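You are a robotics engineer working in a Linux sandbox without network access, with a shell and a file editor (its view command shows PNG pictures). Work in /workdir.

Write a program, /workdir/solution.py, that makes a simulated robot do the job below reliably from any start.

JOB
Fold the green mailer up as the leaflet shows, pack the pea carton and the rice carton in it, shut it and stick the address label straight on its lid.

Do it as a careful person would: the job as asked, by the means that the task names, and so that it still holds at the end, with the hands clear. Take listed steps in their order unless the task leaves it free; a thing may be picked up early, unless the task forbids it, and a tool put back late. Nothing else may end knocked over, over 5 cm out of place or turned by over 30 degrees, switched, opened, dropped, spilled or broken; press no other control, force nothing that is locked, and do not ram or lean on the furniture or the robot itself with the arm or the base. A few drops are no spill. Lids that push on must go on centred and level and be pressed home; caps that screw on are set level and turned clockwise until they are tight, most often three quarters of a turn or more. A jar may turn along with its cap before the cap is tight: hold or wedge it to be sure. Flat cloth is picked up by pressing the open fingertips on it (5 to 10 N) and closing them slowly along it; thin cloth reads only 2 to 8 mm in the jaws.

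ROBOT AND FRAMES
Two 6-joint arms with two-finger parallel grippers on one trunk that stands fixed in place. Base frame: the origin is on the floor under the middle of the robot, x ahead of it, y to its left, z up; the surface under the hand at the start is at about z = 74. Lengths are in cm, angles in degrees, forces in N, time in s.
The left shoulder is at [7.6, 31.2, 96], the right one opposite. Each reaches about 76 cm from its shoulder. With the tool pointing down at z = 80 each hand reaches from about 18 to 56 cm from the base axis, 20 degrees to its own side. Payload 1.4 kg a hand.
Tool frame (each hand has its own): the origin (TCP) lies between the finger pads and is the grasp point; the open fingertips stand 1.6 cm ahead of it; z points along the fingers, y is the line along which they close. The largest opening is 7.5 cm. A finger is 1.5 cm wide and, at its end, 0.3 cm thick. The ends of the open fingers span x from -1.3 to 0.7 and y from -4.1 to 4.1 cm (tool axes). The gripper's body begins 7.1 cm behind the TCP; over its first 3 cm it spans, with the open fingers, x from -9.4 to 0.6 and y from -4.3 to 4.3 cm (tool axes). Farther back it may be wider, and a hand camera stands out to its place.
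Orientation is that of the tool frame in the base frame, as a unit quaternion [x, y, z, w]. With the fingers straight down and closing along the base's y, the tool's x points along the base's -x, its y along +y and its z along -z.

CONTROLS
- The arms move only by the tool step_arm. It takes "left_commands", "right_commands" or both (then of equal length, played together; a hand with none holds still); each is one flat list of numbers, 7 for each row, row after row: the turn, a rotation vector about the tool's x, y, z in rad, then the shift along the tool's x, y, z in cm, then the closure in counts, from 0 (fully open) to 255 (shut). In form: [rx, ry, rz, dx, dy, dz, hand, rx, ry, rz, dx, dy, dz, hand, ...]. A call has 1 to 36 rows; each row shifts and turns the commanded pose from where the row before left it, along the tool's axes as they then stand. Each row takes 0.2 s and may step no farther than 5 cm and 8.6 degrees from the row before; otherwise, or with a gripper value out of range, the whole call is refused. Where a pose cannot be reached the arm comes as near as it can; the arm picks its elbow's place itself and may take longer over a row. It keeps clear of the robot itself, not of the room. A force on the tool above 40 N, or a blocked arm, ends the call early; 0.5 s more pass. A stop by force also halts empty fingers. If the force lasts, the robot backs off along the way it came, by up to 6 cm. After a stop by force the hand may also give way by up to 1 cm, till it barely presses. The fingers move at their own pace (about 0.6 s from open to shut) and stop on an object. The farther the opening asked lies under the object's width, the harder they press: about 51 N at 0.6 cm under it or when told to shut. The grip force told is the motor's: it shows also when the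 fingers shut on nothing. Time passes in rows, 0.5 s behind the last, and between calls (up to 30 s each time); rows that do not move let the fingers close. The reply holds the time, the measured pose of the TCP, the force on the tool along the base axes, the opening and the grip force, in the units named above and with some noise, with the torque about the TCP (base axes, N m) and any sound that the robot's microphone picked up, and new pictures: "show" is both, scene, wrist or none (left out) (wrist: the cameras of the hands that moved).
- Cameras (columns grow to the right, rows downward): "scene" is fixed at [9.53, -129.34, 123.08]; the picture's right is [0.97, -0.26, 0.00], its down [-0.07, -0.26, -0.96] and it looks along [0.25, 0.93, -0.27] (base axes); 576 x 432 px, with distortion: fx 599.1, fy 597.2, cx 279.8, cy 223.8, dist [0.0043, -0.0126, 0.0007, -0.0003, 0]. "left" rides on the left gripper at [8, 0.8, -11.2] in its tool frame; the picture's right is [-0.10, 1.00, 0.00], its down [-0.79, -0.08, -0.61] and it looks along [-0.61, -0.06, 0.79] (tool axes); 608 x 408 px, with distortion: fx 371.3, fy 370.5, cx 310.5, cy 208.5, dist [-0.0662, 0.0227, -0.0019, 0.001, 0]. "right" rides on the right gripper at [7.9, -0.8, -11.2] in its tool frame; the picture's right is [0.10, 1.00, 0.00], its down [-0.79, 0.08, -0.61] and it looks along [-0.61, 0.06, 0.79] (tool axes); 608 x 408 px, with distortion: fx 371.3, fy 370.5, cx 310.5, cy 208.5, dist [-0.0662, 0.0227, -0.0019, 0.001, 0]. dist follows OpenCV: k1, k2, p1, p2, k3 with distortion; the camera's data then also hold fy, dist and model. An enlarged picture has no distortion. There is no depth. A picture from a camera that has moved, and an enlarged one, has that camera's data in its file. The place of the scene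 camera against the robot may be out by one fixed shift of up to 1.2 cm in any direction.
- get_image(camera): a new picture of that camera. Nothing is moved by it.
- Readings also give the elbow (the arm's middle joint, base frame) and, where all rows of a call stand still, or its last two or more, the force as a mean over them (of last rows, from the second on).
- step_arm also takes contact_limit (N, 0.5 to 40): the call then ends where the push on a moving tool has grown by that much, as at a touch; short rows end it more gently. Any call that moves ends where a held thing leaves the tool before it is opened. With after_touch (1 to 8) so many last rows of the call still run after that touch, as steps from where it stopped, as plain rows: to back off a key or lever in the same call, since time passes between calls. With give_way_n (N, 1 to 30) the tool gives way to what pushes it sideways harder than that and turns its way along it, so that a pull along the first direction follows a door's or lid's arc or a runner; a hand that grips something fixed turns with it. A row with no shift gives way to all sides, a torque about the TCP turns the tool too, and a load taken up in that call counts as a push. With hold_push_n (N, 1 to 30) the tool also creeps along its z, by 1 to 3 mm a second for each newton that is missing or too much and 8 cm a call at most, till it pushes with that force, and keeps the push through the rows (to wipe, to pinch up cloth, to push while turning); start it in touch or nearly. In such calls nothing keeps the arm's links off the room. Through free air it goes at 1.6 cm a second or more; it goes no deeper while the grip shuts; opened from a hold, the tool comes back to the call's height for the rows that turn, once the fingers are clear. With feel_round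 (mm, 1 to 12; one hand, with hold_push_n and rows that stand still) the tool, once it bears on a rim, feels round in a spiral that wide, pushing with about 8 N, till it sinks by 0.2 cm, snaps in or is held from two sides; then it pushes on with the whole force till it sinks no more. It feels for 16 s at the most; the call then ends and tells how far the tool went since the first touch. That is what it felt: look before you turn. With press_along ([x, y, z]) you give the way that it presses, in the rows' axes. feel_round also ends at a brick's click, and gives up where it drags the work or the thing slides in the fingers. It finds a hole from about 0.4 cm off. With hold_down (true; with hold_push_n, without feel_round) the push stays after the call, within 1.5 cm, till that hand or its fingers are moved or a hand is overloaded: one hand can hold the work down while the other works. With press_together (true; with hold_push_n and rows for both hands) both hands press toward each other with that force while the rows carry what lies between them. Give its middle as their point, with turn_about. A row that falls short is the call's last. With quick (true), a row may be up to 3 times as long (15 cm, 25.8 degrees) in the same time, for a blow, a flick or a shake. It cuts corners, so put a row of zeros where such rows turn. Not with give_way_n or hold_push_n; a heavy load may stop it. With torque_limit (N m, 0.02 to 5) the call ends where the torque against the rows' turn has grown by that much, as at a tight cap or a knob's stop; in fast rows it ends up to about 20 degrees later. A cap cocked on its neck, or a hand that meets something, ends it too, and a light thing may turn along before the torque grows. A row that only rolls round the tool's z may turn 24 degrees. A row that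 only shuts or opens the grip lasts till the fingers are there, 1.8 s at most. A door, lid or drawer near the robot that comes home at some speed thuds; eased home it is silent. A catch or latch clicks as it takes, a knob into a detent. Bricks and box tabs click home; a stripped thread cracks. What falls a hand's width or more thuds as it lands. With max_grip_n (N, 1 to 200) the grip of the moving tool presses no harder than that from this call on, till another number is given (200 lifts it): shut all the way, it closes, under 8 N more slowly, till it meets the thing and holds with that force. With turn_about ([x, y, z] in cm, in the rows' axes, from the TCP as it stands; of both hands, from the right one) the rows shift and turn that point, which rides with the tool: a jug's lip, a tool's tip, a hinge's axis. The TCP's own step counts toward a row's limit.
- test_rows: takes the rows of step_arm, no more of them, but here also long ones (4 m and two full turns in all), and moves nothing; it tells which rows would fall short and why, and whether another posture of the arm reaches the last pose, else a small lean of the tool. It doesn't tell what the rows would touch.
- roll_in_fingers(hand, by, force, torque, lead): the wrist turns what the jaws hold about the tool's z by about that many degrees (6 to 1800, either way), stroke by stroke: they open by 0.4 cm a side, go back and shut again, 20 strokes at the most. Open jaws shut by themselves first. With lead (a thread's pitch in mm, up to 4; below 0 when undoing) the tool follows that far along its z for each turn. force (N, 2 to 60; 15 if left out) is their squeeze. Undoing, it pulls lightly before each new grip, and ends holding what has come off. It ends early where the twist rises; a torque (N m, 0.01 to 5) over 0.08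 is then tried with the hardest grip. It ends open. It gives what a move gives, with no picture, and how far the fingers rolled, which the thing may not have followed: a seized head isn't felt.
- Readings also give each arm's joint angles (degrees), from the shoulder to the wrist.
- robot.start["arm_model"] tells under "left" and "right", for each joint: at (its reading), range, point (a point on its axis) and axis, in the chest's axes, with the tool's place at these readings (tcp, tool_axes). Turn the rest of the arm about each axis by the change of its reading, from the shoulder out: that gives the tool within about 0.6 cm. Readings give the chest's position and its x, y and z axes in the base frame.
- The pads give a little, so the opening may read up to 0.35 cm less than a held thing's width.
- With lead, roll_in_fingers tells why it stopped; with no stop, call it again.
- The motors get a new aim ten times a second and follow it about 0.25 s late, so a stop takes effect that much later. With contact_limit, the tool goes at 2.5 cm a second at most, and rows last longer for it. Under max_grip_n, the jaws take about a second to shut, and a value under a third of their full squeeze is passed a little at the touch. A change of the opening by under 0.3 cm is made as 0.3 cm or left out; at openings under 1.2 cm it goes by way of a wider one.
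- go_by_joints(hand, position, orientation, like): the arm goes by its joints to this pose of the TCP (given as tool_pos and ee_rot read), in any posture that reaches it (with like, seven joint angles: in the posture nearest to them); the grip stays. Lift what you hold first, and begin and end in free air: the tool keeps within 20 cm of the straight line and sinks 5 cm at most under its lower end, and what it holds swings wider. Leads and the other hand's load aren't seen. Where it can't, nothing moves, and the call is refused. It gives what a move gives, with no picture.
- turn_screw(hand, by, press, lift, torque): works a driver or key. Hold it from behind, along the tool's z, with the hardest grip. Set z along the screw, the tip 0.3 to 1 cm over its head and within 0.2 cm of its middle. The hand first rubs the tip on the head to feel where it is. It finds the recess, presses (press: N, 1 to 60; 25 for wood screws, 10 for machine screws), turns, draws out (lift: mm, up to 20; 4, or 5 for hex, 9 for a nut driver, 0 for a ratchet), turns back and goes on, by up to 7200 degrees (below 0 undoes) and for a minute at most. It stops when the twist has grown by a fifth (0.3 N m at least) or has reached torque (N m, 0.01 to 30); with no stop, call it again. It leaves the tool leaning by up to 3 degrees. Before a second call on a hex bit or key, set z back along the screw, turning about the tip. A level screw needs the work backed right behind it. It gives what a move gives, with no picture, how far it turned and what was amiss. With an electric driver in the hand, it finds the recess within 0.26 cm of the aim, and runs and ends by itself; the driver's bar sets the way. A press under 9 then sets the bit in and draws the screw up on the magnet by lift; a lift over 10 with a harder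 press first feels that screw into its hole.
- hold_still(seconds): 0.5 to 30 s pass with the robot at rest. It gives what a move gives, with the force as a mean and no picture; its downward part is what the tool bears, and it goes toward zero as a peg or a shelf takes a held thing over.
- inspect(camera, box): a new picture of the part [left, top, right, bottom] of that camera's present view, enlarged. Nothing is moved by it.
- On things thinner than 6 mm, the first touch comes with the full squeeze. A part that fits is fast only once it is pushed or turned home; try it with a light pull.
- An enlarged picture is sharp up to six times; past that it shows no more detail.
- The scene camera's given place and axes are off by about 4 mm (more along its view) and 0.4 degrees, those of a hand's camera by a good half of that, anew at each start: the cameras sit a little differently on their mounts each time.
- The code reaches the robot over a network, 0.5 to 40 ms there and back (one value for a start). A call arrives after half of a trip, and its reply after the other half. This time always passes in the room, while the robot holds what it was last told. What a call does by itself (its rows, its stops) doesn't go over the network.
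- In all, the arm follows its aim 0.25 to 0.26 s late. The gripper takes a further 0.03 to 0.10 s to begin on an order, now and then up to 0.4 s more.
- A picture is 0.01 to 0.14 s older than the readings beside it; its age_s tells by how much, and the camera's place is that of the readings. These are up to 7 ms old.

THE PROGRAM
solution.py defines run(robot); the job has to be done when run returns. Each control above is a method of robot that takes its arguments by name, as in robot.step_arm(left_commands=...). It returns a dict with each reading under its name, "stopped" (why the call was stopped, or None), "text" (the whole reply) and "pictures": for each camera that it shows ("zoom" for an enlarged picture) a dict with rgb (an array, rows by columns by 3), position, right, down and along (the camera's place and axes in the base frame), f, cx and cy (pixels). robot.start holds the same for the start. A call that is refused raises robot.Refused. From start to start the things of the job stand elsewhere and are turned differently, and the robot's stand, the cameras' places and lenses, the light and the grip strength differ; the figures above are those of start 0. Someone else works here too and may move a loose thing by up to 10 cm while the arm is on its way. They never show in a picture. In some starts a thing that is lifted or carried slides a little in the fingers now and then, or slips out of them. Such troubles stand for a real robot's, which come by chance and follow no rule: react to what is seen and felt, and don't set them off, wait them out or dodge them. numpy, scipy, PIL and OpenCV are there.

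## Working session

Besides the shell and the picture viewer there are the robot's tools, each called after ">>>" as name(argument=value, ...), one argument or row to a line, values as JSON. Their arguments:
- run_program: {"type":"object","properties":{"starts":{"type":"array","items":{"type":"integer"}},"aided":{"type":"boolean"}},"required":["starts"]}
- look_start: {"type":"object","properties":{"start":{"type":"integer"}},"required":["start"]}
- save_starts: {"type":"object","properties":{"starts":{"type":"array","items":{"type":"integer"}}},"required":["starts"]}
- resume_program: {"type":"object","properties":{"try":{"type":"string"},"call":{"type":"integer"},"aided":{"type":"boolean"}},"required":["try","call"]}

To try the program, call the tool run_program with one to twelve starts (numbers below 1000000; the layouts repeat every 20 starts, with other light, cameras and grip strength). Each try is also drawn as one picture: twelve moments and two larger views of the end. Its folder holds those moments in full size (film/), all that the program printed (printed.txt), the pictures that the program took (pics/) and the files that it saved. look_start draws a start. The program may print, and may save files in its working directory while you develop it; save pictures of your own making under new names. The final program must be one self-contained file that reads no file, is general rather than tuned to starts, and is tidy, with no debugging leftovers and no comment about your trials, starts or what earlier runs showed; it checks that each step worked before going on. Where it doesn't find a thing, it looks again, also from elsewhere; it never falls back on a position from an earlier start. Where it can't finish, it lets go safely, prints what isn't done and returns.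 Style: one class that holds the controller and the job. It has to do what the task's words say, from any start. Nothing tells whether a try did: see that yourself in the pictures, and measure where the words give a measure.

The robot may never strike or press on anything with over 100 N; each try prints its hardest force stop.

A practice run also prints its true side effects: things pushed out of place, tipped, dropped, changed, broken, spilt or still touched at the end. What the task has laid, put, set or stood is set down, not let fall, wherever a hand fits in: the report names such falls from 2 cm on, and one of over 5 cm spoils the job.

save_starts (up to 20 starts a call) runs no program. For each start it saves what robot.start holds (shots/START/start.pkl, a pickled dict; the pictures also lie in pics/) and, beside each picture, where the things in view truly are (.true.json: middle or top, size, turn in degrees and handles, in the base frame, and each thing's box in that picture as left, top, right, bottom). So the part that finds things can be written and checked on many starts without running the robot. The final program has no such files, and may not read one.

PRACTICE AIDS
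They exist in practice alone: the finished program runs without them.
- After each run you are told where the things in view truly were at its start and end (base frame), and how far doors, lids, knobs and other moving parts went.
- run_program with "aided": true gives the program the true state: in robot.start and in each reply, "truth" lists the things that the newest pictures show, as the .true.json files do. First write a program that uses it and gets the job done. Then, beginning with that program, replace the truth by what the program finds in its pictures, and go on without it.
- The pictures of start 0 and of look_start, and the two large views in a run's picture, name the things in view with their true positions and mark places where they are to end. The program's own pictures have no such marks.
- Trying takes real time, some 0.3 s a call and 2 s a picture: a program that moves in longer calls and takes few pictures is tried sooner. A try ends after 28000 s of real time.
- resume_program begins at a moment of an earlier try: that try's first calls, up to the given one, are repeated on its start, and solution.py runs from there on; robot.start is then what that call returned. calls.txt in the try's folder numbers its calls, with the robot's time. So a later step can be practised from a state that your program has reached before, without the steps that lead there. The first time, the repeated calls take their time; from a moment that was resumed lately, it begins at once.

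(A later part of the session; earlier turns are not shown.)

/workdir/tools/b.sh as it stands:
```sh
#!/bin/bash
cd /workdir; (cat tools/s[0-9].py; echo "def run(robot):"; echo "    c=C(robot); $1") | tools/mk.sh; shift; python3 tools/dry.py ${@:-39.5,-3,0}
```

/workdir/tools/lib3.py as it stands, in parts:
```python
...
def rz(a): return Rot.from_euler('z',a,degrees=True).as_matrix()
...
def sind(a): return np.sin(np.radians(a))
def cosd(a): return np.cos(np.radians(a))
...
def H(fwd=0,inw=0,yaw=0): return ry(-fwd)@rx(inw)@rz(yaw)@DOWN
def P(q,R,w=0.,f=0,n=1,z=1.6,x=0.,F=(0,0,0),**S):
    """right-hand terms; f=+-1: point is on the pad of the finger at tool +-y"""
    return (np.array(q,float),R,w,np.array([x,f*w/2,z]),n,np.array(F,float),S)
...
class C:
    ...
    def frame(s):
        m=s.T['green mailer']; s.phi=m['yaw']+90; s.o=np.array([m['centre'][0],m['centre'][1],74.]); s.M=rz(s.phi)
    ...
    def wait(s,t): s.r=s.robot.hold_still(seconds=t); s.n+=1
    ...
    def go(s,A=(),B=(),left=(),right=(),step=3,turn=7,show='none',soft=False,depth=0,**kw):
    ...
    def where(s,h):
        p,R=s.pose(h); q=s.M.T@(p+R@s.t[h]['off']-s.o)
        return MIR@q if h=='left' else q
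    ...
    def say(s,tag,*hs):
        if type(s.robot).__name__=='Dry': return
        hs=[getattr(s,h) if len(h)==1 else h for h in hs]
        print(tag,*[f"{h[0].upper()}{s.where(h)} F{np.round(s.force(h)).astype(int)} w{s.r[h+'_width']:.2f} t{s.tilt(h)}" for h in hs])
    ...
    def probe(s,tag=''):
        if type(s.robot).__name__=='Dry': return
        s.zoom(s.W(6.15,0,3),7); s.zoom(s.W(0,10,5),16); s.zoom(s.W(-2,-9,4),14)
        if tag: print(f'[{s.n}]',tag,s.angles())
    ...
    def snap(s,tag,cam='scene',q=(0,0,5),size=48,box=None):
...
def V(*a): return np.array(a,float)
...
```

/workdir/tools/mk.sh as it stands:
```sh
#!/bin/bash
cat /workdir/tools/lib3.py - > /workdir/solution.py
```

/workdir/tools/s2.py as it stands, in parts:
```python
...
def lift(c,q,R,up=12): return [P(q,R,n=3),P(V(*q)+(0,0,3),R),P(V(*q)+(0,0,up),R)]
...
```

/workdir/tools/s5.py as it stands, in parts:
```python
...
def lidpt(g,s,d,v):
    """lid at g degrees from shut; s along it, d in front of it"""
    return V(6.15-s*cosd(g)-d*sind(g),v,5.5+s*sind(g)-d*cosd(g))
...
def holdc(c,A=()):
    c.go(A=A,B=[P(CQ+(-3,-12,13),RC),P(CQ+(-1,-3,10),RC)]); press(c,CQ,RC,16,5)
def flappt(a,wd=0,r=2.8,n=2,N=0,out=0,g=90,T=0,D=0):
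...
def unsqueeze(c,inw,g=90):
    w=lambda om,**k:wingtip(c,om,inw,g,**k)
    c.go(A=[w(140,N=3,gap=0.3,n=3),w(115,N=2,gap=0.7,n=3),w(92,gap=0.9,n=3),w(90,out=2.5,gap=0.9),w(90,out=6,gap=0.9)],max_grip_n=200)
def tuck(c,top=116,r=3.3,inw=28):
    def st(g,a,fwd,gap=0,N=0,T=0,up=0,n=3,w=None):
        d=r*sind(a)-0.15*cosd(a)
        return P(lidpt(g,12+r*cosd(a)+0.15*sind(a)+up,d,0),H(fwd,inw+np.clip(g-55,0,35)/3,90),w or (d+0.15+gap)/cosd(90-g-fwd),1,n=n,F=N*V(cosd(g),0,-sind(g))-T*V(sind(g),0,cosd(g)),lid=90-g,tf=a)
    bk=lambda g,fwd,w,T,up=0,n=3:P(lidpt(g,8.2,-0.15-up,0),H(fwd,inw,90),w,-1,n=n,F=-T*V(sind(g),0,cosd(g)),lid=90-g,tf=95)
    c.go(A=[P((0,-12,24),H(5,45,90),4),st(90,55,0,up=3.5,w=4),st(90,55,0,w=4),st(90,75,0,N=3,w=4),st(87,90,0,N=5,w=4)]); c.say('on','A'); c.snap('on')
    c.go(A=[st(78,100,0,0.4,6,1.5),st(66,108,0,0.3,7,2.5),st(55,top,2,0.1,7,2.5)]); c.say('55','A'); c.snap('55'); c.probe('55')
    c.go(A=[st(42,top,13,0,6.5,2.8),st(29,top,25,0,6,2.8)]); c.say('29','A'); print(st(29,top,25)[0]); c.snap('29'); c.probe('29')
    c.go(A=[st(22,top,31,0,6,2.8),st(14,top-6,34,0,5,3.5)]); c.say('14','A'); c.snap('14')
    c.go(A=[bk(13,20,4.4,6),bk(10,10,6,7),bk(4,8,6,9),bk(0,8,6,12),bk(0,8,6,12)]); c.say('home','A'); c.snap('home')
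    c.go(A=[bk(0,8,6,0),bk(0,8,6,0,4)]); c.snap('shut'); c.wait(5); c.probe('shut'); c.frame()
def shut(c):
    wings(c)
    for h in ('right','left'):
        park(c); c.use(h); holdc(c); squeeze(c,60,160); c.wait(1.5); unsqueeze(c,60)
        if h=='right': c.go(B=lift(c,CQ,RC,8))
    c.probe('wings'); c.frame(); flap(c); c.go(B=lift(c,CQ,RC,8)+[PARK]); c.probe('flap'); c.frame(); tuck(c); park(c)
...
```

>>> run_program(
  starts=[0,17,3],
  aided=true,
)

```text
start 0: the program ran to its end; ended at 11 s after 11 calls; force stops 0; side effects: none; picture: runs/065_start0/film.png
truly, at the start (base frame, cm): green mailer middle [42.0, -0.3, 74.1], turned -75.0 degrees; pea carton middle [38.1, 30.7, 76.3], turned -78.0 degrees; green mailer inside top [42.4, -0.2, 74.3], turned -75.0 degrees; rice carton middle [49.0, 32.3, 76.3], turned -85.0 degrees; address label middle [36.8, -44.4, 82.4], turned -67.0 degrees; green mailer right front ear middle [36.9, -14.8, 74.1], turned to -0.0 degrees (shut 90.0, open 0.0); green mailer front wall middle [33.5, -2.6, 74.1], turned to 0.0 degrees (shut 90.0, open 0.0); green mailer right outer wall middle [45.4, -12.8, 74.1], turned to 0.0 degrees (shut 90.0, open 0.0); green mailer right wall top middle [46.2, -15.7, 74.1], turned to 0.0 degrees (shut 90.0, open 0.0); green mailer right inner wall middle [46.9, -18.5, 74.1], turned to 0.0 degrees (shut 90.0, open 0.0); green mailer left front ear middle [30.3, 9.7, 74.1], turned to -0.0 degrees (shut 90.0, open 0.0); green mailer right back ear middle [53.7, -10.3, 74.1], turned to 0.0 degrees (shut 90.0, open 0.0); green mailer back wall middle [50.5, 2.0, 74.1], turned to -0.0 degrees (shut 90.0, open 0.0); green mailer left outer wall middle [38.6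, 12.3, 74.1], turned to 0.0 degrees (shut 90.0, open 0.0); parcel goods board middle [43.6, 31.5, 75.9], turned -81.0 degrees; green mailer left wall top middle [37.8, 15.2, 74.1], turned to 0.0 degrees (shut 90.0, open 0.0)
truly, at the end (base frame, cm): green mailer middle [42.0, -0.3, 74.1], turned -75.0 degrees; pea carton middle [38.1, 30.7, 76.3], turned -78.0 degrees; green mailer inside top [42.4, -0.2, 74.3], turned -75.0 degrees; rice carton middle [49.0, 32.3, 76.3], turned -85.0 degrees; address label middle [36.8, -44.4, 82.4], turned -67.0 degrees; label feeder middle [40.2, -42.9, 78.6], turned -67.0 degrees; parcel label board middle [44.7, -41.0, 75.9], turned -67.0 degrees; parcel goods board middle [43.6, 31.5, 75.9], turned -81.0 degrees; green mailer right front ear middle [36.9, -14.8, 74.1], turned to -0.0 degrees (shut 90.0, open 0.0); green mailer left inner wall middle [37.0, 18.0, 74.1], turned to 0.0 degrees (shut 90.0, open 0.0); green mailer left wall top middle [37.8, 15.2, 74.1], turned to 0.0 degrees (shut 90.0, open 0.0); orange t-shirt middle [77.6, -48.3, 77.2], its own corners (two of the hem, then the upper outer ends) [[76.9, -40.4, 74.1], [77.8, -47.6, 74.1], [67.6, -53.2, 74.1], [85.1, -42.8, 74.1]], the middle of its top edge [75.1, -56.7, 74.5], 20% lying open; green mailer left outer wall middle [38.6, 12.3, 74.1], turned to 0.0 degrees (shut 90.0, open 0.0); green mailer left front ear middle [30.3, 9.7, 74.1], turned to -0.0 degrees (shut 90.0, open 0.0)
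truly, parts that move: green mailer right front ear turns from 90 (shut) to 0 (open) degrees: -0 at the start, -0 to -0 on the way, -0 at the end; green mailer front wall turns from 90 (shut) to 0 (open) degrees: 0 at the start, 0 to 0 on the way, 0 at the end; green mailer right outer wall turns from 90 (shut) to 0 (open) degrees: 0 at the start, 0 to 0 on the way, 0 at the end; green mailer right wall top turns from 90 (shut) to 0 (open) degrees: 0 at the start, 0 to 0 on the way, 0 at the end; green mailer right inner wall turns from 90 (shut) to 0 (open) degrees: 0 at the start, 0 to 0 on the way, 0 at the end; green mailer left front ear turns from 90 (shut) to 0 (open) degrees: -0 at the start, -0 to -0 on the way, -0 at the end; green mailer right back ear turns from 90 (shut) to 0 (open) degrees: 0 at the start, 0 to 0 on the way, 0 at the end; green mailer back wall turns from 90 (shut) to 0 (open) degrees: -0 at the start, -0 to -0 on the way, -0 at the end
pinch45 [-2.7 -3.7  0.9] [-1  0  2] 0.0 [0. 0. 0.] 0
v-3.4 [-2.9 -3.7  0.9] [0 5 1] 0.0 [0. 0. 0.] 0
FREE [-2.8 -3.8  2.6] [ 1  0 -1] 0.0 [0. 0. 0.] 0
[8] free  | 42.0 -0.3 15.0

start 17: the program ran to its end; ended at 34 s after 29 calls; force stops 0; side effects: parcel label is still touched; picture: runs/065_start17/film.png
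truly, at the start (base frame, cm): green mailer middle [38.5, -10.5, 74.1], turned -77.0 degrees; pea carton middle [37.9, 25.3, 76.3], turned -81.0 degrees; green mailer inside top [38.9, -10.4, 74.3], turned -77.0 degrees; rice carton middle [48.9, 26.4, 76.3], turned -88.0 degrees; address label middle [38.2, -43.4, 82.4], turned -81.0 degrees; green mailer left inner wall middle [34.2, 8.0, 74.1], turned to 0.0 degrees (shut 90.0, open 0.0); green mailer left wall top middle [34.9, 5.1, 74.1], turned to 0.0 degrees (shut 90.0, open 0.0); green mailer left outer wall middle [35.6, 2.2, 74.1], turned to 0.0 degrees (shut 90.0, open 0.0); green mailer left front ear middle [27.2, 0.0, 74.1], turned to -0.0 degrees (shut 90.0, open 0.0); green mailer left back ear middle [44.1, 3.9, 74.1], turned to 0.0 degrees (shut 90.0, open 0.0); green mailer front wall middle [29.9, -12.4, 74.1], turned to 0.0 degrees (shut 90.0, open 0.0); green mailer right front ear middle [32.9, -24.8, 74.1], turned to -0.0 degrees (shut 90.0, open 0.0); parcel goods board middle [43.4, 25.8, 75.9], turned -84.0 degrees; green mailer left lid wing middle [53.2, 4.3, 74.1], turned to 0.0 degrees (shut 90.0, open 0.0); green mailer right outer wall middle [41.4, -23.1, 74.1], turned to 0.0 degrees (shut 90.0, open 0.0); green mailer back wall middle [47.1, -8.5, 74.1], turned to -0.0 degrees (shut 90.0, open 0.0)
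truly, at the end (base frame, cm): green mailer middle [38.5, -10.5, 74.1], turned -77.0 degrees; pea carton middle [37.9, 25.3, 76.3], turned -81.0 degrees; green mailer inside top [38.9, -10.4, 74.3], turned -77.0 degrees; rice carton middle [48.9, 26.4, 76.3], turned -88.0 degrees; address label middle [38.4, -43.7, 84.7], turned -83.0 degrees; label feeder middle [41.9, -42.8, 78.6], turned -80.0 degrees; parcel label board middle [46.7, -42.0, 75.9], turned -81.0 degrees; green mailer right inner wall middle [42.7, -28.9, 74.1], turned to 0.0 degrees (shut 90.0, open 0.0); green mailer left inner wall middle [34.2, 8.0, 74.1], turned to 0.0 degrees (shut 90.0, open 0.0); green mailer left wall top middle [34.9, 5.1, 74.1], turned to 0.0 degrees (shut 90.0, open 0.0); green mailer left outer wall middle [35.6, 2.2, 74.1], turned to 0.0 degrees (shut 90.0, open 0.0); green mailer right wall top middle [42.1, -26.0, 74.1], turned to 0.0 degrees (shut 90.0, open 0.0); green mailer right front ear middle [32.9, -24.8, 74.1], turned to -0.0 degrees (shut 90.0, open 0.0); green mailer left front ear middle [27.2, 0.0, 74.1], turned to -0.0 degrees (shut 90.0, open 0.0); green mailer left back ear middle [44.1, 3.9, 74.1], turned to 0.0 degrees (shut 90.0, open 0.0); green mailer right outer wall middle [41.4, -23.1, 74.1], turned to 0.0 degrees (shut 90.0, open 0.0)
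truly, parts that move: green mailer left inner wall turns from 90 (shut) to 0 (open) degrees: 0 at the start, 0 to 0 on the way, 0 at the end; green mailer left wall top turns from 90 (shut) to 0 (open) degrees: 0 at the start, 0 to 0 on the way, 0 at the end; green mailer left outer wall turns from 90 (shut) to 0 (open) degrees: 0 at the start, 0 to 0 on the way, 0 at the end; green mailer left front ear turns from 90 (shut) to 0 (open) degrees: -0 at the start, -0 to -0 on the way, -0 at the end; green mailer left back ear turns from 90 (shut) to 0 (open) degrees: 0 at the start, 0 to 0 on the way, 0 at the end; green mailer front wall turns from 90 (shut) to 0 (open) degrees: 0 at the start, 0 to 0 on the way, 0 at the end; green mailer right front ear turns from 90 (shut) to 0 (open) degrees: -0 at the start, -0 to -0 on the way, -0 at the end; green mailer left lid wing turns from 90 (shut) to 0 (open) degrees: 0 at the start, 0 to 0 on the way, 0 at the end
pinch45 [-3.2 -3.5 -0.1] [-3  0  1] 0.7 [ 0.1 -0.   0.8] 0
v-3.4 [-3.4 -3.7 -0.1] [1 1 0] 0.7 [ 0.1 -0.   0.8] 0
deep [-3.4 -3.7 -0.1] [-2  5  0] 0.58 [ 0.1 -0.   0.8] 0
twist-10 [-3.4 -3.5 -0. ] [ 1 -2  0] 0.58 [ 0.1 -0.   0.8] 0
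twist10 [-3.5 -3.8  0. ] [-2 -1  4] 0.54 [ 0.1 -0.   0.9] 0
twist-18 [-3.4 -3.4  0.5] [-1  0 -1] 0.03 [0.1 0.2 1.2] 0
FREE [-3.2 -3.8  1.9] [-1  0 -2] 0.03 [ 0.2 -0.3  2.3] 38
[22] free  | 38.5 -10.5 13.0

start 3: the program ran to its end; ended at 34 s after 29 calls; force stops 0; side effects: parcel label is still touched; picture: runs/065_start3/film.png
truly, at the start (base frame, cm): green mailer middle [42.6, -6.7, 74.1], turned -88.0 degrees; pea carton middle [46.2, 39.7, 76.3], turned -172.0 degrees; green mailer inside top [43.0, -6.6, 74.3], turned -88.0 degrees; rice carton middle [47.1, 28.8, 76.3], turned -179.0 degrees; address label middle [44.4, -45.5, 82.4], turned -83.0 degrees; green mailer right front ear middle [34.4, -19.7, 74.1], turned to -0.0 degrees (shut 90.0, open 0.0); green mailer right outer wall middle [43.1, -19.7, 74.1], turned to 0.0 degrees (shut 90.0, open 0.0); green mailer right wall top middle [43.2, -22.6, 74.1], turned to 0.0 degrees (shut 90.0, open 0.0); green mailer right inner wall middle [43.3, -25.6, 74.1], turned to 0.0 degrees (shut 90.0, open 0.0); green mailer front wall middle [33.8, -7.0, 74.1], turned to 0.0 degrees (shut 90.0, open 0.0); green mailer left front ear middle [33.4, 5.7, 74.1], turned to -0.0 degrees (shut 90.0, open 0.0); green mailer right back ear middle [51.7, -19.0, 74.1], turned to 0.0 degrees (shut 90.0, open 0.0); green mailer left inner wall middle [41.8, 12.2, 74.1], turned to 0.0 degrees (shut 90.0, open 0.0); green mailer left wall top middle [41.9, 9.3, 74.1], turned to 0.0 degrees (shut 90.0, open 0.0); green mailer left outer wall middle [42.1, 6.3, 74.1], turned to 0.0 degrees (shut 90.0, open 0.0); green mailer back wall middle [51.4, -6.3, 74.1], turned to -0.0 degrees (shut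 90.0, open 0.0)
truly, at the end (base frame, cm): green mailer middle [42.6, -6.7, 74.1], turned -88.0 degrees; pea carton middle [46.2, 39.7, 76.3], turned -172.0 degrees; green mailer inside top [43.0, -6.6, 74.3], turned -88.0 degrees; rice carton middle [47.1, 28.8, 76.3], turned -179.0 degrees; address label middle [44.2, -45.4, 85.2], turned -81.0 degrees; label feeder middle [48.2, -44.9, 78.6], turned -81.0 degrees; parcel label board middle [52.9, -44.4, 75.9], turned -83.0 degrees; green mailer right inner wall middle [43.3, -25.6, 74.1], turned to 0.0 degrees (shut 90.0, open 0.0); green mailer right wall top middle [43.2, -22.6, 74.1], turned to 0.0 degrees (shut 90.0, open 0.0); green mailer left front ear middle [33.4, 5.7, 74.1], turned to -0.0 degrees (shut 90.0, open 0.0); green mailer left inner wall middle [41.8, 12.2, 74.1], turned to 0.0 degrees (shut 90.0, open 0.0); green mailer left wall top middle [41.9, 9.3, 74.1], turned to 0.0 degrees (shut 90.0, open 0.0); green mailer right outer wall middle [43.1, -19.7, 74.1], turned to 0.0 degrees (shut 90.0, open 0.0); green mailer left outer wall middle [42.1, 6.3, 74.1], turned to 0.0 degrees (shut 90.0, open 0.0); green mailer right front ear middle [34.4, -19.7, 74.1], turned to -0.0 degrees (shut 90.0, open 0.0); green mailer right back ear middle [51.7, -19.0, 74.1], turned to 0.0 degrees (shut 90.0, open 0.0)
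truly, parts that move: green mailer right front ear turns from 90 (shut) to 0 (open) degrees: -0 at the start, -0 to -0 on the way, -0 at the end; green mailer right outer wall turns from 90 (shut) to 0 (open) degrees: 0 at the start, 0 to 0 on the way, 0 at the end; green mailer right wall top turns from 90 (shut) to 0 (open) degrees: 0 at the start, 0 to 0 on the way, 0 at the end; green mailer right inner wall turns from 90 (shut) to 0 (open) degrees: 0 at the start, 0 to 0 on the way, 0 at the end; green mailer front wall turns from 90 (shut) to 0 (open) degrees: 0 at the start, 0 to 0 on the way, 0 at the end; green mailer left front ear turns from 90 (shut) to 0 (open) degrees: -0 at the start, -0 to -0 on the way, -0 at the end; green mailer right back ear turns from 90 (shut) to 0 (open) degrees: 0 at the start, 0 to 0 on the way, 0 at the end; green mailer left inner wall turns from 90 (shut) to 0 (open) degrees: 0 at the start, 0 to 0 on the way, 0 at the end
pinch45 [-2.4 -0.3  1.2] [-2 -2  3] 0.02 [0.  0.1 1.1] 0
v0 [-2.4 -0.4  1.2] [-1  3  0] 0.02 [0.  0.1 1.1] 0
deep [-1.8 -0.6  0.6] [0 4 0] 0.02 [0.  0.1 1. ] 0
twist-10 [-1.8 -0.4  0.6] [2 1 0] 0.07 [0.  0.1 1.1] 0
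twist10 [-1.8 -0.6  0.6] [-1 -2  3] 0.07 [0.  0.1 1.1] 0
twist-18 [-1.7 -0.5  0.5] [3 0 0] 0.18 [0.1 0.2 1.2] 0
FREE [-1.8 -0.6  2.4] [ 0  1 -3] 0.02 [-0.2  0.1  2.8] 39
[22] free  | 42.6 -6.7 2.0
```

```bash
cd /workdir
cp tools/s9.py tools/labx.txt; rm tools/s9.py
python3 - <<'EOF'
s=open('tools/s5.py').read()
s=s.replace("w(92,gap=0.9,n=3),w(90,out=2.5,gap=0.9),w(90,out=6,gap=0.9)","w(95,gap=1.9,n=3),w(90,out=2.5,gap=1.9),w(90,out=6,gap=1.9)")
a=s.index("def tuck("); b=s.index("def shut(")
s=s[:a]+'''def tuck(c,top=116,r=3.2,inw=36):
    def st(g,a,fwd,gap=0,N=0,T=0,up=0,n=3,w=None):
        d=r*sind(a)-0.15*cosd(a)
        return P(lidpt(g,12+r*cosd(a)+0.15*sind(a)+up,d,-0.5),H(fwd,inw,90),w or (d+0.15+gap)/cosd(90-g-fwd),1,n=n,F=N*V(cosd(g),0,-sind(g))-T*V(sind(g),0,cosd(g)),lid=90-g,tf=a)
    bk=lambda g,fwd,w,T,up=0,n=3:P(lidpt(g,8.2,-0.15-up,-0.5),H(fwd,inw,90),w,-1,n=n,F=-T*V(sind(g),0,cosd(g)),lid=90-g,tf=95)
    RB=H(3,42,90); hb=lambda g,T,up=0,s=2.3,n=3:P(lidpt(g,s,-0.15-up,-4),RB,n=n,F=-T*V(sind(g*0.7),0,cosd(g*0.7)))
    c.go(A=[P((0,-12,24),H(5,45,90),4),st(90,55,0,up=3.5,w=4),st(90,55,0,w=4),st(90,75,0,N=3,w=4),st(87,90,0,N=5,w=4)]); c.say('on','A')
    c.go(A=[st(78,96,0,0.4,5.5,1.5),st(66,100,0,0.3,5.5,2.5),st(55,100,4,0.1,5,2.8),st(44,98,12,0,4,3)]); c.say('44','A'); c.snap('44')
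    c.go(B=[P((6,-18,15),RB),hb(44,0,4),hb(44,0,1.5),hb(44,0),hb(44,10,n=4)]); c.say('B on','A','B'); c.snap('B on')
    N=6
    for g,a,fwd in ((40,108,14),(35,top,19),(29,top,25),(24,top,29),(19,top,32),(14,top-6,34)):
        for _ in range(3):
            w=st(g,a,fwd,-0.1,N,1.5); c.go(A=[w],B=[hb(g,10)]); e=(w[0]-c.where(c.A)); along=e@V(cosd(g),0,-sind(g)); N=np.clip(N+np.clip(2.5*along,-2,2),2,13)
            if along<0.3 or g<20: break
        c.say(f'g{g} N{N:.0f} e{e}','A')
        if g in (29,19,14): c.snap(f'g{g}',size=30); c.probe('')
    c.go(A=[bk(13,20,4.4,5),bk(10,10,6,6),bk(4,8,6,8),bk(0,8,6,12),bk(0,8,6,12)],B=[hb(13,10),hb(10,10),hb(4,8),hb(0,4),hb(0,0)]); c.say('home','A'); c.snap('home',size=30)
    c.go(B=[hb(0,0,4),P((3,-18,15),RB)]); c.wait(5); c.go(A=[bk(0,8,6,0),bk(0,8,6,0,4),bk(0,8,6,0,9)]); c.snap('shut',size=30); c.wait(5); c.probe('shut'); c.frame()
'''+s[b:]
open('tools/s5.py','w').write(s)
EOF
tools/b.sh "c.shape(bw=90,fw=90,fe=90,be=90,row=90,rwt=90,riw=90,low=90,lwt=90,liw=90); park(c); shut(c); print(c.most)" 41.4,-2.3,-2 38.5,-10,0 2>&1 | cut -c1-220 | head -60
```

```text
== 41.4,-2.3,-2
  call 3/15: arms 2.6 m5-m5 r14
-- wings -- wings rest   call 9/30: R:tf -0.0 finger r27
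-- squeezed   call 10/13: R:tf 0.2 finger r2
  call 16/30: L:tf -0.0 finger r27
-- squeezed   call 17/13: L:tf 0.2 finger r2
-- flap rest   call 22/22: left speed -17.8 j3 r12
-- 44   call 24/20: touch 1.1 finger-body r20
-- B on   call 25/3: touch 1.2 finger-body r2
-- g29 -- g19 -- g14   call 31/15: touch 0.8 finger-body r9
-- home -- shut [10.1 17.9]
t 108
== 38.5,-10,0
  call 3/15: arms 2.2 m5-m5 r14
-- wings -- wings rest    short right 0.1cm 5deg
  call 9/30: R:tf -0.0 finger r27
-- squeezed   call 10/13: R:tf 0.2 finger r2
  call 16/30: L:tf -0.0 finger r27
-- squeezed   call 17/13: L:tf 0.2 finger r2
-- flap rest   call 22/22: left speed -26.6 j3 r12
-- 44   call 24/20: touch 1.1 finger-body r20
-- B on   call 25/3: touch 1.2 finger-body r2
-- g29 -- g19 -- g14   call 31/15: touch 0.8 finger-body r9
-- home -- shut [10.7 18.2]
t 108
```

```bash
cd /workdir; sed -i 's/lidpt(g,s,-0.15-up,-4),RB/lidpt(g,s,-0.15-up,-5.5),RB/; s/+up,d,-0.5),H(fwd,inw,90)/+up,d,-1),H(fwd,inw,90)/; s/lidpt(g,8.2,-0.15-up,-0.5)/lidpt(g,8.2,-0.15-up,-1)/; s/press(c,CQ,RC,16,5)/press(c,CQ,RC,14,5)/' tools/s5.py; tools/b.sh "c.shape(bw=90,fw=90,fe=90,be=90,row=90,rwt=90,riw=90,low=90,lwt=90,liw=90); park(c); shut(c); print(c.most)" 41.4,-2.3,-2 2>&1 | cut -c1-220 | tail -7
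```

```text
-- wings -- wings rest   call 9/30: R:tf -0.0 finger r27
-- squeezed   call 10/13: R:tf 0.2 finger r2
  call 16/30: L:tf -0.0 finger r27
-- squeezed   call 17/13: L:tf 0.2 finger r2
-- flap rest   call 22/22: left speed -16.8 j3 r12
-- 44 -- B on -- g29 -- g19 -- g14 -- home -- shut [ 9.  17.4]
t 107
```

>>> resume_program(
  try="056_start0",
  call=237,
  aided=true,
)

```text
start 0: the program ran to its end; ended at 582 s after 79 calls; force stops 0; side effects: none; picture: runs/066_start0/film.png
truly, at the start (base frame, cm): green mailer middle [42.0, -0.3, 74.1], turned -75.0 degrees; pea carton middle [38.1, 30.7, 76.3], turned -78.0 degrees; green mailer inside top [42.4, -0.2, 74.3], turned -75.0 degrees; rice carton middle [49.0, 32.3, 76.3], turned -85.0 degrees; address label middle [36.8, -44.4, 82.4], turned -67.0 degrees; green mailer right front ear middle [36.9, -14.8, 74.1], turned to -0.0 degrees (shut 90.0, open 0.0); green mailer front wall middle [33.5, -2.6, 74.1], turned to 0.0 degrees (shut 90.0, open 0.0); green mailer right outer wall middle [45.4, -12.8, 74.1], turned to 0.0 degrees (shut 90.0, open 0.0); green mailer right wall top middle [46.2, -15.7, 74.1], turned to 0.0 degrees (shut 90.0, open 0.0); green mailer right inner wall middle [46.9, -18.5, 74.1], turned to 0.0 degrees (shut 90.0, open 0.0); green mailer left front ear middle [30.3, 9.7, 74.1], turned to -0.0 degrees (shut 90.0, open 0.0); green mailer right back ear middle [53.7, -10.3, 74.1], turned to 0.0 degrees (shut 90.0, open 0.0); green mailer back wall middle [50.5, 2.0, 74.1], turned to -0.0 degrees (shut 90.0, open 0.0); green mailer left outer wall middle [38.6, 12.3, 74.1], turned to 0.0 degrees (shut 90.0, open 0.0); parcel goods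 board middle [43.6, 31.5, 75.9], turned -81.0 degrees; green mailer left wall top middle [37.8, 15.2, 74.1], turned to 0.0 degrees (shut 90.0, open 0.0)
truly, at the end (base frame, cm): green mailer middle [39.9, -1.8, 74.1], turned -97.0 degrees; pea carton middle [40.5, -5.6, 75.7], turned -7.0 degrees; green mailer inside top [40.3, -1.9, 74.3], turned -97.0 degrees; rice carton middle [40.6, 2.2, 75.7], turned -6.0 degrees; address label middle [36.8, -44.4, 82.4], turned -67.0 degrees; green mailer right lid wing middle [38.5, -10.9, 81.4], turned to 92.6 degrees (shut 90.0, open 0.0); green mailer left lid wing middle [40.9, 7.3, 81.4], turned to 91.2 degrees (shut 90.0, open 0.0); green mailer right wall top middle [38.6, -11.8, 79.5], turned to 83.9 degrees (shut 90.0, open 0.0); green mailer left wall top middle [41.2, 8.1, 79.5], turned to 82.4 degrees (shut 90.0, open 0.0); parcel goods board middle [43.6, 31.5, 75.9], turned -81.0 degrees; green mailer right outer wall middle [38.5, -12.1, 76.8], turned to 89.5 degrees (shut 90.0, open 0.0); green mailer right inner wall middle [38.6, -11.4, 76.9], turned to 95.3 degrees (shut 90.0, open 0.0); green mailer left outer wall middle [41.2, 8.4, 76.8], turned to 89.5 degrees (shut 90.0, open 0.0); green mailer left inner wall middle [41.1, 7.7, 76.9], turned to 96.7 degrees (shut 90.0, open 0.0); label feeder middle [40.2, -42.9, 78.6], turned -67.0 degrees; green mailer tuck flap middle [33.8, -1.1, 85.6], turned to 48.8 degrees (shut 90.0, open 0.0)
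truly, parts that move: green mailer right front ear turns from 90 (shut) to 0 (open) degrees: -0 at the start, -0 to -0 on the way, -0 at the end; green mailer front wall turns from 90 (shut) to 0 (open) degrees: 0 at the start, 0 to 91.5 on the way, 90.9 at the end; green mailer right outer wall turns from 90 (shut) to 0 (open) degrees: 0 at the start, 0 to 89.5 on the way, 89.5 at the end; green mailer right wall top turns from 90 (shut) to 0 (open) degrees: 0 at the start, 0 to 83.9 on the way, 83.9 at the end; green mailer right inner wall turns from 90 (shut) to 0 (open) degrees: 0 at the start, 0 to 95.3 on the way, 95.3 at the end; green mailer left front ear turns from 90 (shut) to 0 (open) degrees: -0 at the start, -0 to 89.6 on the way, 89.5 at the end; green mailer right back ear turns from 90 (shut) to 0 (open) degrees: 0 at the start, 0 to 0 on the way, 0 at the end; green mailer back wall turns from 90 (shut) to 0 (open) degrees: -0 at the start, -0 to 91.5 on the way, 91.3 at the end
2] w1.50 t[ 0 61]
[16] squeezed bw=90 fw=91 lbe=90 lfe=90 liw=97 llw=54 low=90 lwt=82 riw=95 rlw=162 row=90 rwt=84 | 40.8 -1.9 -5.0 
[19] squeezed bw=90 fw=91 lbe=90 lfe=90 liw=97 llw=54 low=90 lwt=82 riw=95 rlw=162 row=90 rwt=84
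squeezed L[ 4.9 -6.3 13.1] F[-4 -3  1] w1.29 t[-4 60]
[28] squeezed bw=90 fw=91 lbe=90 lfe=90 liw=97 llw=162 low=90 lwt=82 riw=95 rlw=93 row=90 rwt=84 | 40.8 -1.9 -5.0 
[31] squeezed bw=90 fw=91 lbe=90 lfe=90 liw=97 llw=162 low=90 lwt=82 riw=95 rlw=93 row=90 rwt=84
[36] wings bw=90 fw=91 lbe=90 lfe=90 liw=97 llw=91 low=90 lwt=82 riw=95 rlw=93 row=90 rwt=84
flap L[ 6.1 -6.3 20.4] F[-1  0  0] w0.22 t[-3 50]
flap L[ 9.6 -6.5 16.3] F[-3  2  8] w0.20 t[76 51]
[41] flap rest bw=91 fw=90 lbe=90 lfe=90 liw=97 llw=91 low=90 lwt=82 riw=95 rlw=93 row=90 rwt=84 tf=102 | 40.9 -1.9 -5.0 
[45] flap bw=91 fw=90 lbe=90 lfe=90 liw=97 llw=91 low=90 lwt=82 riw=95 rlw=93 row=90 rwt=84 tf=53
on L[ 1.9 -1.2 17. ] F[2 0 5] w3.91 t[-2 36]
44 L[-5.1 -1.4 11. ] F[3 3 2] w3.94 t[ 9 37]
[48] 44 bw=91 fw=90 lbe=90 lfe=90 liw=97 llw=91 low=90 lwt=82 l=50 riw=95 rlw=93 row=90 rwt=84 tf=91 | 40.9 -1.9 -5.0 
B on L[-5.7 -2.4 10.3] F[2 2 1] w3.91 t[ 8 34] R[ 2.7 -5.9  5.6] F[4 0 7] w0.00 t[-1 40]
[50] B on bw=92 fw=90 lbe=90 lfe=90 liw=97 llw=91 low=90 lwt=82 l=77 riw=95 rlw=93 row=90 rwt=84 tf=59 | 40.4 -1.8 -6.0 
g40 N4 e[-0.9  1.7  0.5] L[-3.5 -2.7  9.8] F[1 1 1] w3.91 t[15 34]
g35 N2 e[-0.2  1.6  0.9] L[-4.1 -2.6  8.4] F[ 2  1 -1] w3.60 t[18 34]
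g29 N2 e[0.3 1.4 0.7] L[-5.  -2.4  7.5] F[ 6  2 -2] w3.60 t[23 35]
[54] g29 bw=92 fw=90 lbe=90 lfe=90 liw=97 llw=91 low=90 lwt=82 l=86 riw=95 rlw=93 row=90 rwt=84 tf=55 | 39.9 -1.8 -8.0 
g24 N2 e[0.2 1.3 0.4] L[-5.1 -2.3  6.8] F[0 1 3] w3.60 t[27 36]
g19 N2 e[-0.1  1.1 -0.1] L[-4.8 -2.1  6.3] F[0 0 2] w3.89 t[32 36]
[60] g19 bw=92 fw=90 lbe=90 lfe=90 liw=97 llw=91 low=90 lwt=82 l=86 riw=95 rlw=93 row=90 rwt=84 tf=52 | 39.9 -1.8 -8.0 
g14 N2 e[-0.8  0.7 -0.9] L[-4.5 -1.7  6.1] F[ 0 -1  4] w4.18 t[36 37]
[65] g14 bw=91 fw=91 lbe=90 lfe=90 liw=97 llw=91 low=90 lwt=82 l=86 riw=95 rlw=93 row=90 rwt=84 tf=49 | 39.9 -1.8 -8.0 
home L[-0.5 -1.9  6.9] F[ 2 -2 19] w5.88 t[11 36]
[70] home bw=92 fw=91 lbe=90 lfe=90 liw=97 llw=91 low=90 lwt=82 l=87 riw=95 rlw=93 row=90 rwt=84 tf=37 | 39.9 -1.8 -8.0 
[74] shut bw=91 fw=91 lbe=90 lfe=90 liw=97 llw=91 low=90 lwt=82 l=54 riw=95 rlw=93 row=90 rwt=84 tf=49 | 39.9 -1.8 -7.0 
[78] shut bw=91 fw=91 lbe=90 lfe=90 liw=97 llw=91 low=90 lwt=82 l=54 riw=95 rlw=93 row=90 rwt=84 tf=49
[ 8.9 17.5]
```

```bash
cd /workdir; sed -n '278,286p' runs/066_start0/calls.txt | cut -c1-120; python3 - <<'EOF'
s=open('tools/s5.py').read()
a=s.index("    RB=H(3,42,90); hb="); b=s.index("def shut(")
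s=s[:a]+'''    RB=H(2,38,90); ch=V(7.9,-0.5,0)
    c.go(A=[P((0,-12,24),H(5,45,90),4),st(90,55,0,up=3.5,w=4),st(90,55,0,w=4),st(90,75,0,N=3,w=4),st(87,90,0,N=5,w=4)]); c.say('on','A')
    c.go(A=[st(78,96,0,0.4,5.5,1.5),st(66,100,0,0.3,5.5,2.3),st(57,100,4,0.1,5,2.3),st(48,98,10,0,4,2.3)]); c.say('48','A'); c.snap('48')
    c.go(B=[P((9,-18,12),RB),P(ch+(2,-3,6),RB),P(ch+(1,0,2),RB),P(ch,RB,n=3),P(ch,RB,n=4,F=(-1,0,-11))]); c.say('B on','A','B'); c.snap('B on')
    N=6
    for g,a,fwd in ((45,108,11),(38,top,17),(30,top,24),(24,top,29),(19,top,32),(14,top-6,34)):
        for _ in range(3):
            w=st(g,a,fwd,-0.1,N,1.0); c.go(A=[w]); e=(w[0]-c.where(c.A)); along=e@V(cosd(g),0,-sind(g)); N=np.clip(N+np.clip(2.5*along,-2,2),2,13)
            if along<0.3 or g<20: break
        c.say(f'g{g} N{N:.0f} e{e}','A')
        if g in (38,24,19,14): c.snap(f'g{g}',size=30); c.probe('')
    c.go(A=[bk(13,20,4.4,5),bk(10,10,6,6),bk(4,8,6,8),bk(0,8,6,12),bk(0,8,6,12)]); c.say('home','A'); c.snap('home',size=30)
    c.go(B=[P(ch,RB,n=3),P(ch+(1.5,0,2),RB),P(ch+(2.5,-4,8),RB),P((7,-18,15),RB)]); c.wait(5); c.go(A=[bk(0,8,6,0),bk(0,8,6,0,4),bk(0,8,6,0,9)]); c.snap('shut',size=30); c.wait(5); c.probe('shut'); c.frame()
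'''+s[b:]
open('tools/s5.py','w').write(s)
EOF
tools/b.sh "c.shape(bw=90,fw=90,fe=90,be=90,row=90,rwt=90,riw=90,low=90,lwt=90,liw=90,lw=90,tf=55); c.use('left'); tuck(c); print(c.most)" 41.4,-2.3,-2 2>&1 | cut -c1-220 | tail -7
```

```text
278 536.3 s inspect
279 539.6 s step_arm
280 539.7 s inspect
281 539.7 s inspect
282 539.7 s inspect
283 544.7 s step_arm
284 547.6 s step_arm
285 547.6 s inspect
286 552.2 s step_arm
  call 7/3: R:bw -0.5 finger r2; R:lid -0.6 body r2
-- g24   call 8/3: R:bw -0.5 finger r2; R:lid -0.4 body r2
-- g19   call 9/3: R:bw -0.5 finger r2; R:lid -0.2 body r2
-- g14   call 10/15: R:bw -0.5 finger r2; R:lid -0.2 body r2
-- home   call 11/13: R:bw -0.5 finger r3; R:lid 0.3 body r3
-- shut [ 8.7 16.6]
t 42
```

```bash
cd /workdir; sed -i 's/RB=H(2,38,90); ch=V(7.9,-0.5,0)/RB=H(-14,36,90); ch=V(7.1,-0.5,0)/; s/c.go(B=\[P((9,-18,12),RB),P(ch+(2,-3,6),RB),P(ch+(1,0,2),RB)/c.go(B=[P((7,-18,10),RB),P(ch+(2.2,-8,3),RB),P(ch+(1.5,0,1.5),RB)/; s/P(ch+(1.5,0,2),RB),P(ch+(2.5,-4,8),RB),P((7,-18,15),RB)/P(ch+(1.5,0,1.5),RB),P(ch+(2,-8,4),RB),P((5,-19,13),RB)/' tools/s5.py;  tools/b.sh "c.shape(bw=90,fw=90,fe=90,be=90,row=90,rwt=90,riw=90,low=90,lwt=90,liw=90,lw=90,tf=55); c.use('left'); tuck(c); print(c.most)" 41.4,-2.3,-2 43,-10,0 38.5,0,0 2>&1 | cut -c1-220 | tail -27
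```

```text
   short left 0.2cm 6deg
  call 1/29: left speed -29.9 j3 r18
-- 48    short right 0.1cm 3deg
  call 3/29: R:bw 0.3 finger r29; R:lid 0.0 body r29
-- B on   call 4/3: R:bw 0.3 finger r2; R:lid 0.1 body r2
  call 5/3: R:bw 0.3 finger r2; R:lid 0.3 body r2
-- g38   call 6/3: R:bw 0.3 finger r2
  call 7/3: R:bw 0.3 finger r2
-- g24   call 8/3: R:bw 0.3 finger r2
-- g19   call 9/3: R:bw 0.3 finger r2
-- g14   call 10/15: R:bw 0.3 finger r2
-- home    short right 0.1cm 4deg
  call 11/12: R:bw 0.3 finger r3
-- shut [ 9.8 17.6]
t 41
== 38.5,0,0
-- 48   call 3/29: R:bw 0.3 finger r29; R:lid 0.0 body r29
-- B on   call 4/3: R:bw 0.3 finger r2; R:lid 0.1 body r2
  call 5/3: R:bw 0.3 finger r2; R:lid 0.3 body r2
-- g38   call 6/3: R:bw 0.3 finger r2
  call 7/3: R:bw 0.3 finger r2
-- g24   call 8/3: R:bw 0.3 finger r2
-- g19   call 9/3: R:bw 0.3 finger r2
-- g14   call 10/15: R:bw 0.3 finger r2
-- home   call 11/12: R:bw 0.3 finger r3
-- shut [ 8.3 16.2]
t 41
```

```bash
cd /workdir; sed -i 's/F=(-1,0,-11))/F=(-1,0,-9))/; s/st(48,98,10,0,4,2.3)/st(46,98,10,0,4,2.3)/; s/((45,108,11),(38,top,17)/((43,108,12),(38,top,17)/' tools/s5.py;  tools/b.sh "c.shape(bw=90,fw=90,fe=90,be=90,row=90,rwt=90,riw=90,low=90,lwt=90,liw=90,lw=90,tf=55); c.use('left'); tuck(c); print(c.most)" 41.4,-2.3,-2 2>&1 | cut -c1-220 | tail -2
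```

```text
-- shut [ 8.7 16.6]
t 41
```

>>> resume_program(
  try="066_start0",
  call=282,
  aided=true,
)

```text
start 0: the program ran to its end; ended at 585 s after 42 calls; force stops 0; side effects: none; picture: runs/067_start0/film.png
truly, at the start (base frame, cm): green mailer middle [42.0, -0.3, 74.1], turned -75.0 degrees; pea carton middle [38.1, 30.7, 76.3], turned -78.0 degrees; green mailer inside top [42.4, -0.2, 74.3], turned -75.0 degrees; rice carton middle [49.0, 32.3, 76.3], turned -85.0 degrees; address label middle [36.8, -44.4, 82.4], turned -67.0 degrees; green mailer right front ear middle [36.9, -14.8, 74.1], turned to -0.0 degrees (shut 90.0, open 0.0); green mailer front wall middle [33.5, -2.6, 74.1], turned to 0.0 degrees (shut 90.0, open 0.0); green mailer right outer wall middle [45.4, -12.8, 74.1], turned to 0.0 degrees (shut 90.0, open 0.0); green mailer right wall top middle [46.2, -15.7, 74.1], turned to 0.0 degrees (shut 90.0, open 0.0); green mailer right inner wall middle [46.9, -18.5, 74.1], turned to 0.0 degrees (shut 90.0, open 0.0); green mailer left front ear middle [30.3, 9.7, 74.1], turned to -0.0 degrees (shut 90.0, open 0.0); green mailer right back ear middle [53.7, -10.3, 74.1], turned to 0.0 degrees (shut 90.0, open 0.0); green mailer back wall middle [50.5, 2.0, 74.1], turned to -0.0 degrees (shut 90.0, open 0.0); green mailer left outer wall middle [38.6, 12.3, 74.1], turned to 0.0 degrees (shut 90.0, open 0.0); parcel goods board middle [43.6, 31.5, 75.9], turned -81.0 degrees; green mailer left wall top middle [37.8, 15.2, 74.1], turned to 0.0 degrees (shut 90.0, open 0.0)
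truly, at the end (base frame, cm): green mailer middle [39.5, -1.4, 74.1], turned -95.0 degrees; pea carton middle [40.3, -5.2, 75.7], turned -5.0 degrees; green mailer inside top [39.9, -1.5, 74.3], turned -95.0 degrees; rice carton middle [40.2, 2.5, 75.7], turned -5.0 degrees; address label middle [36.8, -44.4, 82.4], turned -67.0 degrees; green mailer lid middle [39.7, -1.5, 80.2], turned to 83.1 degrees (shut 90.0, open 0.0); green mailer tuck flap middle [33.7, -0.9, 78.7], turned to 94.5 degrees (shut 90.0, open 0.0); green mailer front wall middle [33.3, -0.9, 76.8], turned to 88.5 degrees (shut 90.0, open 0.0); green mailer left wall top middle [40.5, 8.5, 79.5], turned to 82.5 degrees (shut 90.0, open 0.0); green mailer left lid wing middle [40.2, 7.7, 78.3], turned to 91.2 degrees (shut 90.0, open 0.0); green mailer right wall top middle [38.6, -11.4, 79.5], turned to 83.9 degrees (shut 90.0, open 0.0); green mailer left outer wall middle [40.5, 8.9, 76.8], turned to 89.5 degrees (shut 90.0, open 0.0); green mailer right lid wing middle [38.4, -10.5, 78.3], turned to 92.6 degrees (shut 90.0, open 0.0); green mailer back wall middle [45.6, -2.0, 76.8], turned to 89.7 degrees (shut 90.0, open 0.0); green mailer right outer wall middle [38.5, -11.8, 76.8], turned to 89.5 degrees (shut 90.0, open 0.0); green mailer right inner wall middle [38.6, -11.0, 76.9], turned to 95.3 degrees (shut 90.0, open 0.0)
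truly, parts that move: green mailer right front ear turns from 90 (shut) to 0 (open) degrees: -0 at the start, -0 to -0 on the way, -0 at the end; green mailer front wall turns from 90 (shut) to 0 (open) degrees: 0 at the start, 0 to 90.6 on the way, 88.5 at the end; green mailer right outer wall turns from 90 (shut) to 0 (open) degrees: 0 at the start, 0 to 89.5 on the way, 89.5 at the end; green mailer right wall top turns from 90 (shut) to 0 (open) degrees: 0 at the start, 0 to 83.9 on the way, 83.9 at the end; green mailer right inner wall turns from 90 (shut) to 0 (open) degrees: 0 at the start, 0 to 95.3 on the way, 95.3 at the end; green mailer left front ear turns from 90 (shut) to 0 (open) degrees: -0 at the start, -0 to 89.5 on the way, 89.5 at the end; green mailer right back ear turns from 90 (shut) to 0 (open) degrees: 0 at the start, 0 to 0 on the way, 0 at the end; green mailer back wall turns from 90 (shut) to 0 (open) degrees: -0 at the start, -0 to 91.4 on the way, 89.7 at the end
on L[ 2.3 -1.  17.3] F[5 2 6] w3.91 t[ 0 36]
48 L[-4.1 -1.  11.9] F[3 2 3] w3.96 t[10 36]
[6] 48 bw=91 fw=90 lbe=90 lfe=90 liw=97 llw=91 low=90 lwt=82 l=42 rlw=93 row=90 rwt=84 tf=102 | 40.9 -1.9 -5.0 
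B on L[-4.1 -1.  11.8] F[2 1 4] w3.96 t[10 36] R[ 7.7 -0.6 -0.1] F[ 2 -1 12] w0.00 t[-13  36]
[8] B on bw=91 fw=90 lbe=90 lfe=90 liw=97 llw=91 low=90 lwt=82 l=42 riw=95 rlw=93 row=90 rwt=84 tf=102 | 40.9 -1.9 -5.0 
STOP stopped in row 3 (left hand): the held thing left the tool; the comman {'left': array([1.9, 4.3])}
   at stop L[-4.  -0.9 11.4] F[0 0 2] w3.72 t[12 37] R[ 7.8 -0.3  0.1] F[4 2 0] w0.00 t[-13  37]
g43 N5 e[-0.4  0.1  0.3] L[-3.7 -1.1 10.6] F[-1  1  6] w3.71 t[13 36]
g38 N4 e[-0.5  0.  -0.1] L[-3.6 -1.   9.9] F[0 2 3] w3.67 t[18 36]
[13] g38 bw=91 fw=90 lbe=90 lfe=90 liw=97 llw=91 low=90 lwt=82 l=50 riw=95 rlw=93 row=90 rwt=84 tf=122 | 40.9 -1.9 -5.0 
g30 N3 e[-0.5 -0.  -0.2] L[-4.1 -1.   8.5] F[1 2 2] w3.67 t[25 36]
g24 N2 e[-0.5 -0.1 -0.4] L[-4.4 -0.9  7.5] F[0 1 4] w3.67 t[30 36]
[19] g24 bw=91 fw=90 lbe=90 lfe=90 liw=97 llw=91 low=90 lwt=82 l=61 riw=95 rlw=93 row=90 rwt=84 tf=121 | 40.9 -1.9 -5.0 
g19 N2 e[-0.3 -0.1 -0.3] L[-4.6 -0.9  6.5] F[-3 -2  7] w3.71 t[33 36]
[24] g19 bw=91 fw=90 lbe=90 lfe=90 liw=97 llw=91 low=90 lwt=82 l=66 riw=95 rlw=93 row=90 rwt=84 tf=120 | 40.9 -1.9 -5.0 
g14 N2 e[-0.5 -0.1 -0.3] L[-4.8 -0.9  5.5] F[-3 -1  7] w4.06 t[35 36]
[29] g14 bw=91 fw=90 lbe=90 lfe=90 liw=97 llw=91 low=90 lwt=82 l=71 riw=95 rlw=93 row=90 rwt=84 tf=118 | 40.9 -1.9 -5.0 
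home L[-1.5 -1.5  6.3] F[-2 -2 20] w5.98 t[ 9 35]
[34] home bw=91 fw=87 lbe=90 lfe=90 liw=97 llw=91 low=90 lwt=82 l=81 riw=95 rlw=93 row=90 rwt=84 tf=96 | 39.7 -1.6 -5.0 
[38] shut bw=90 fw=88 lbe=90 lfe=90 liw=97 llw=91 low=90 lwt=82 l=83 riw=95 rlw=93 row=90 rwt=84 tf=94 | 39.5 -1.4 -5.0 
[42] shut bw=90 fw=88 lbe=90 lfe=90 liw=97 llw=91 low=90 lwt=82 l=83 riw=95 rlw=93 row=90 rwt=84 tf=94
[ 8.5 16.4]
```

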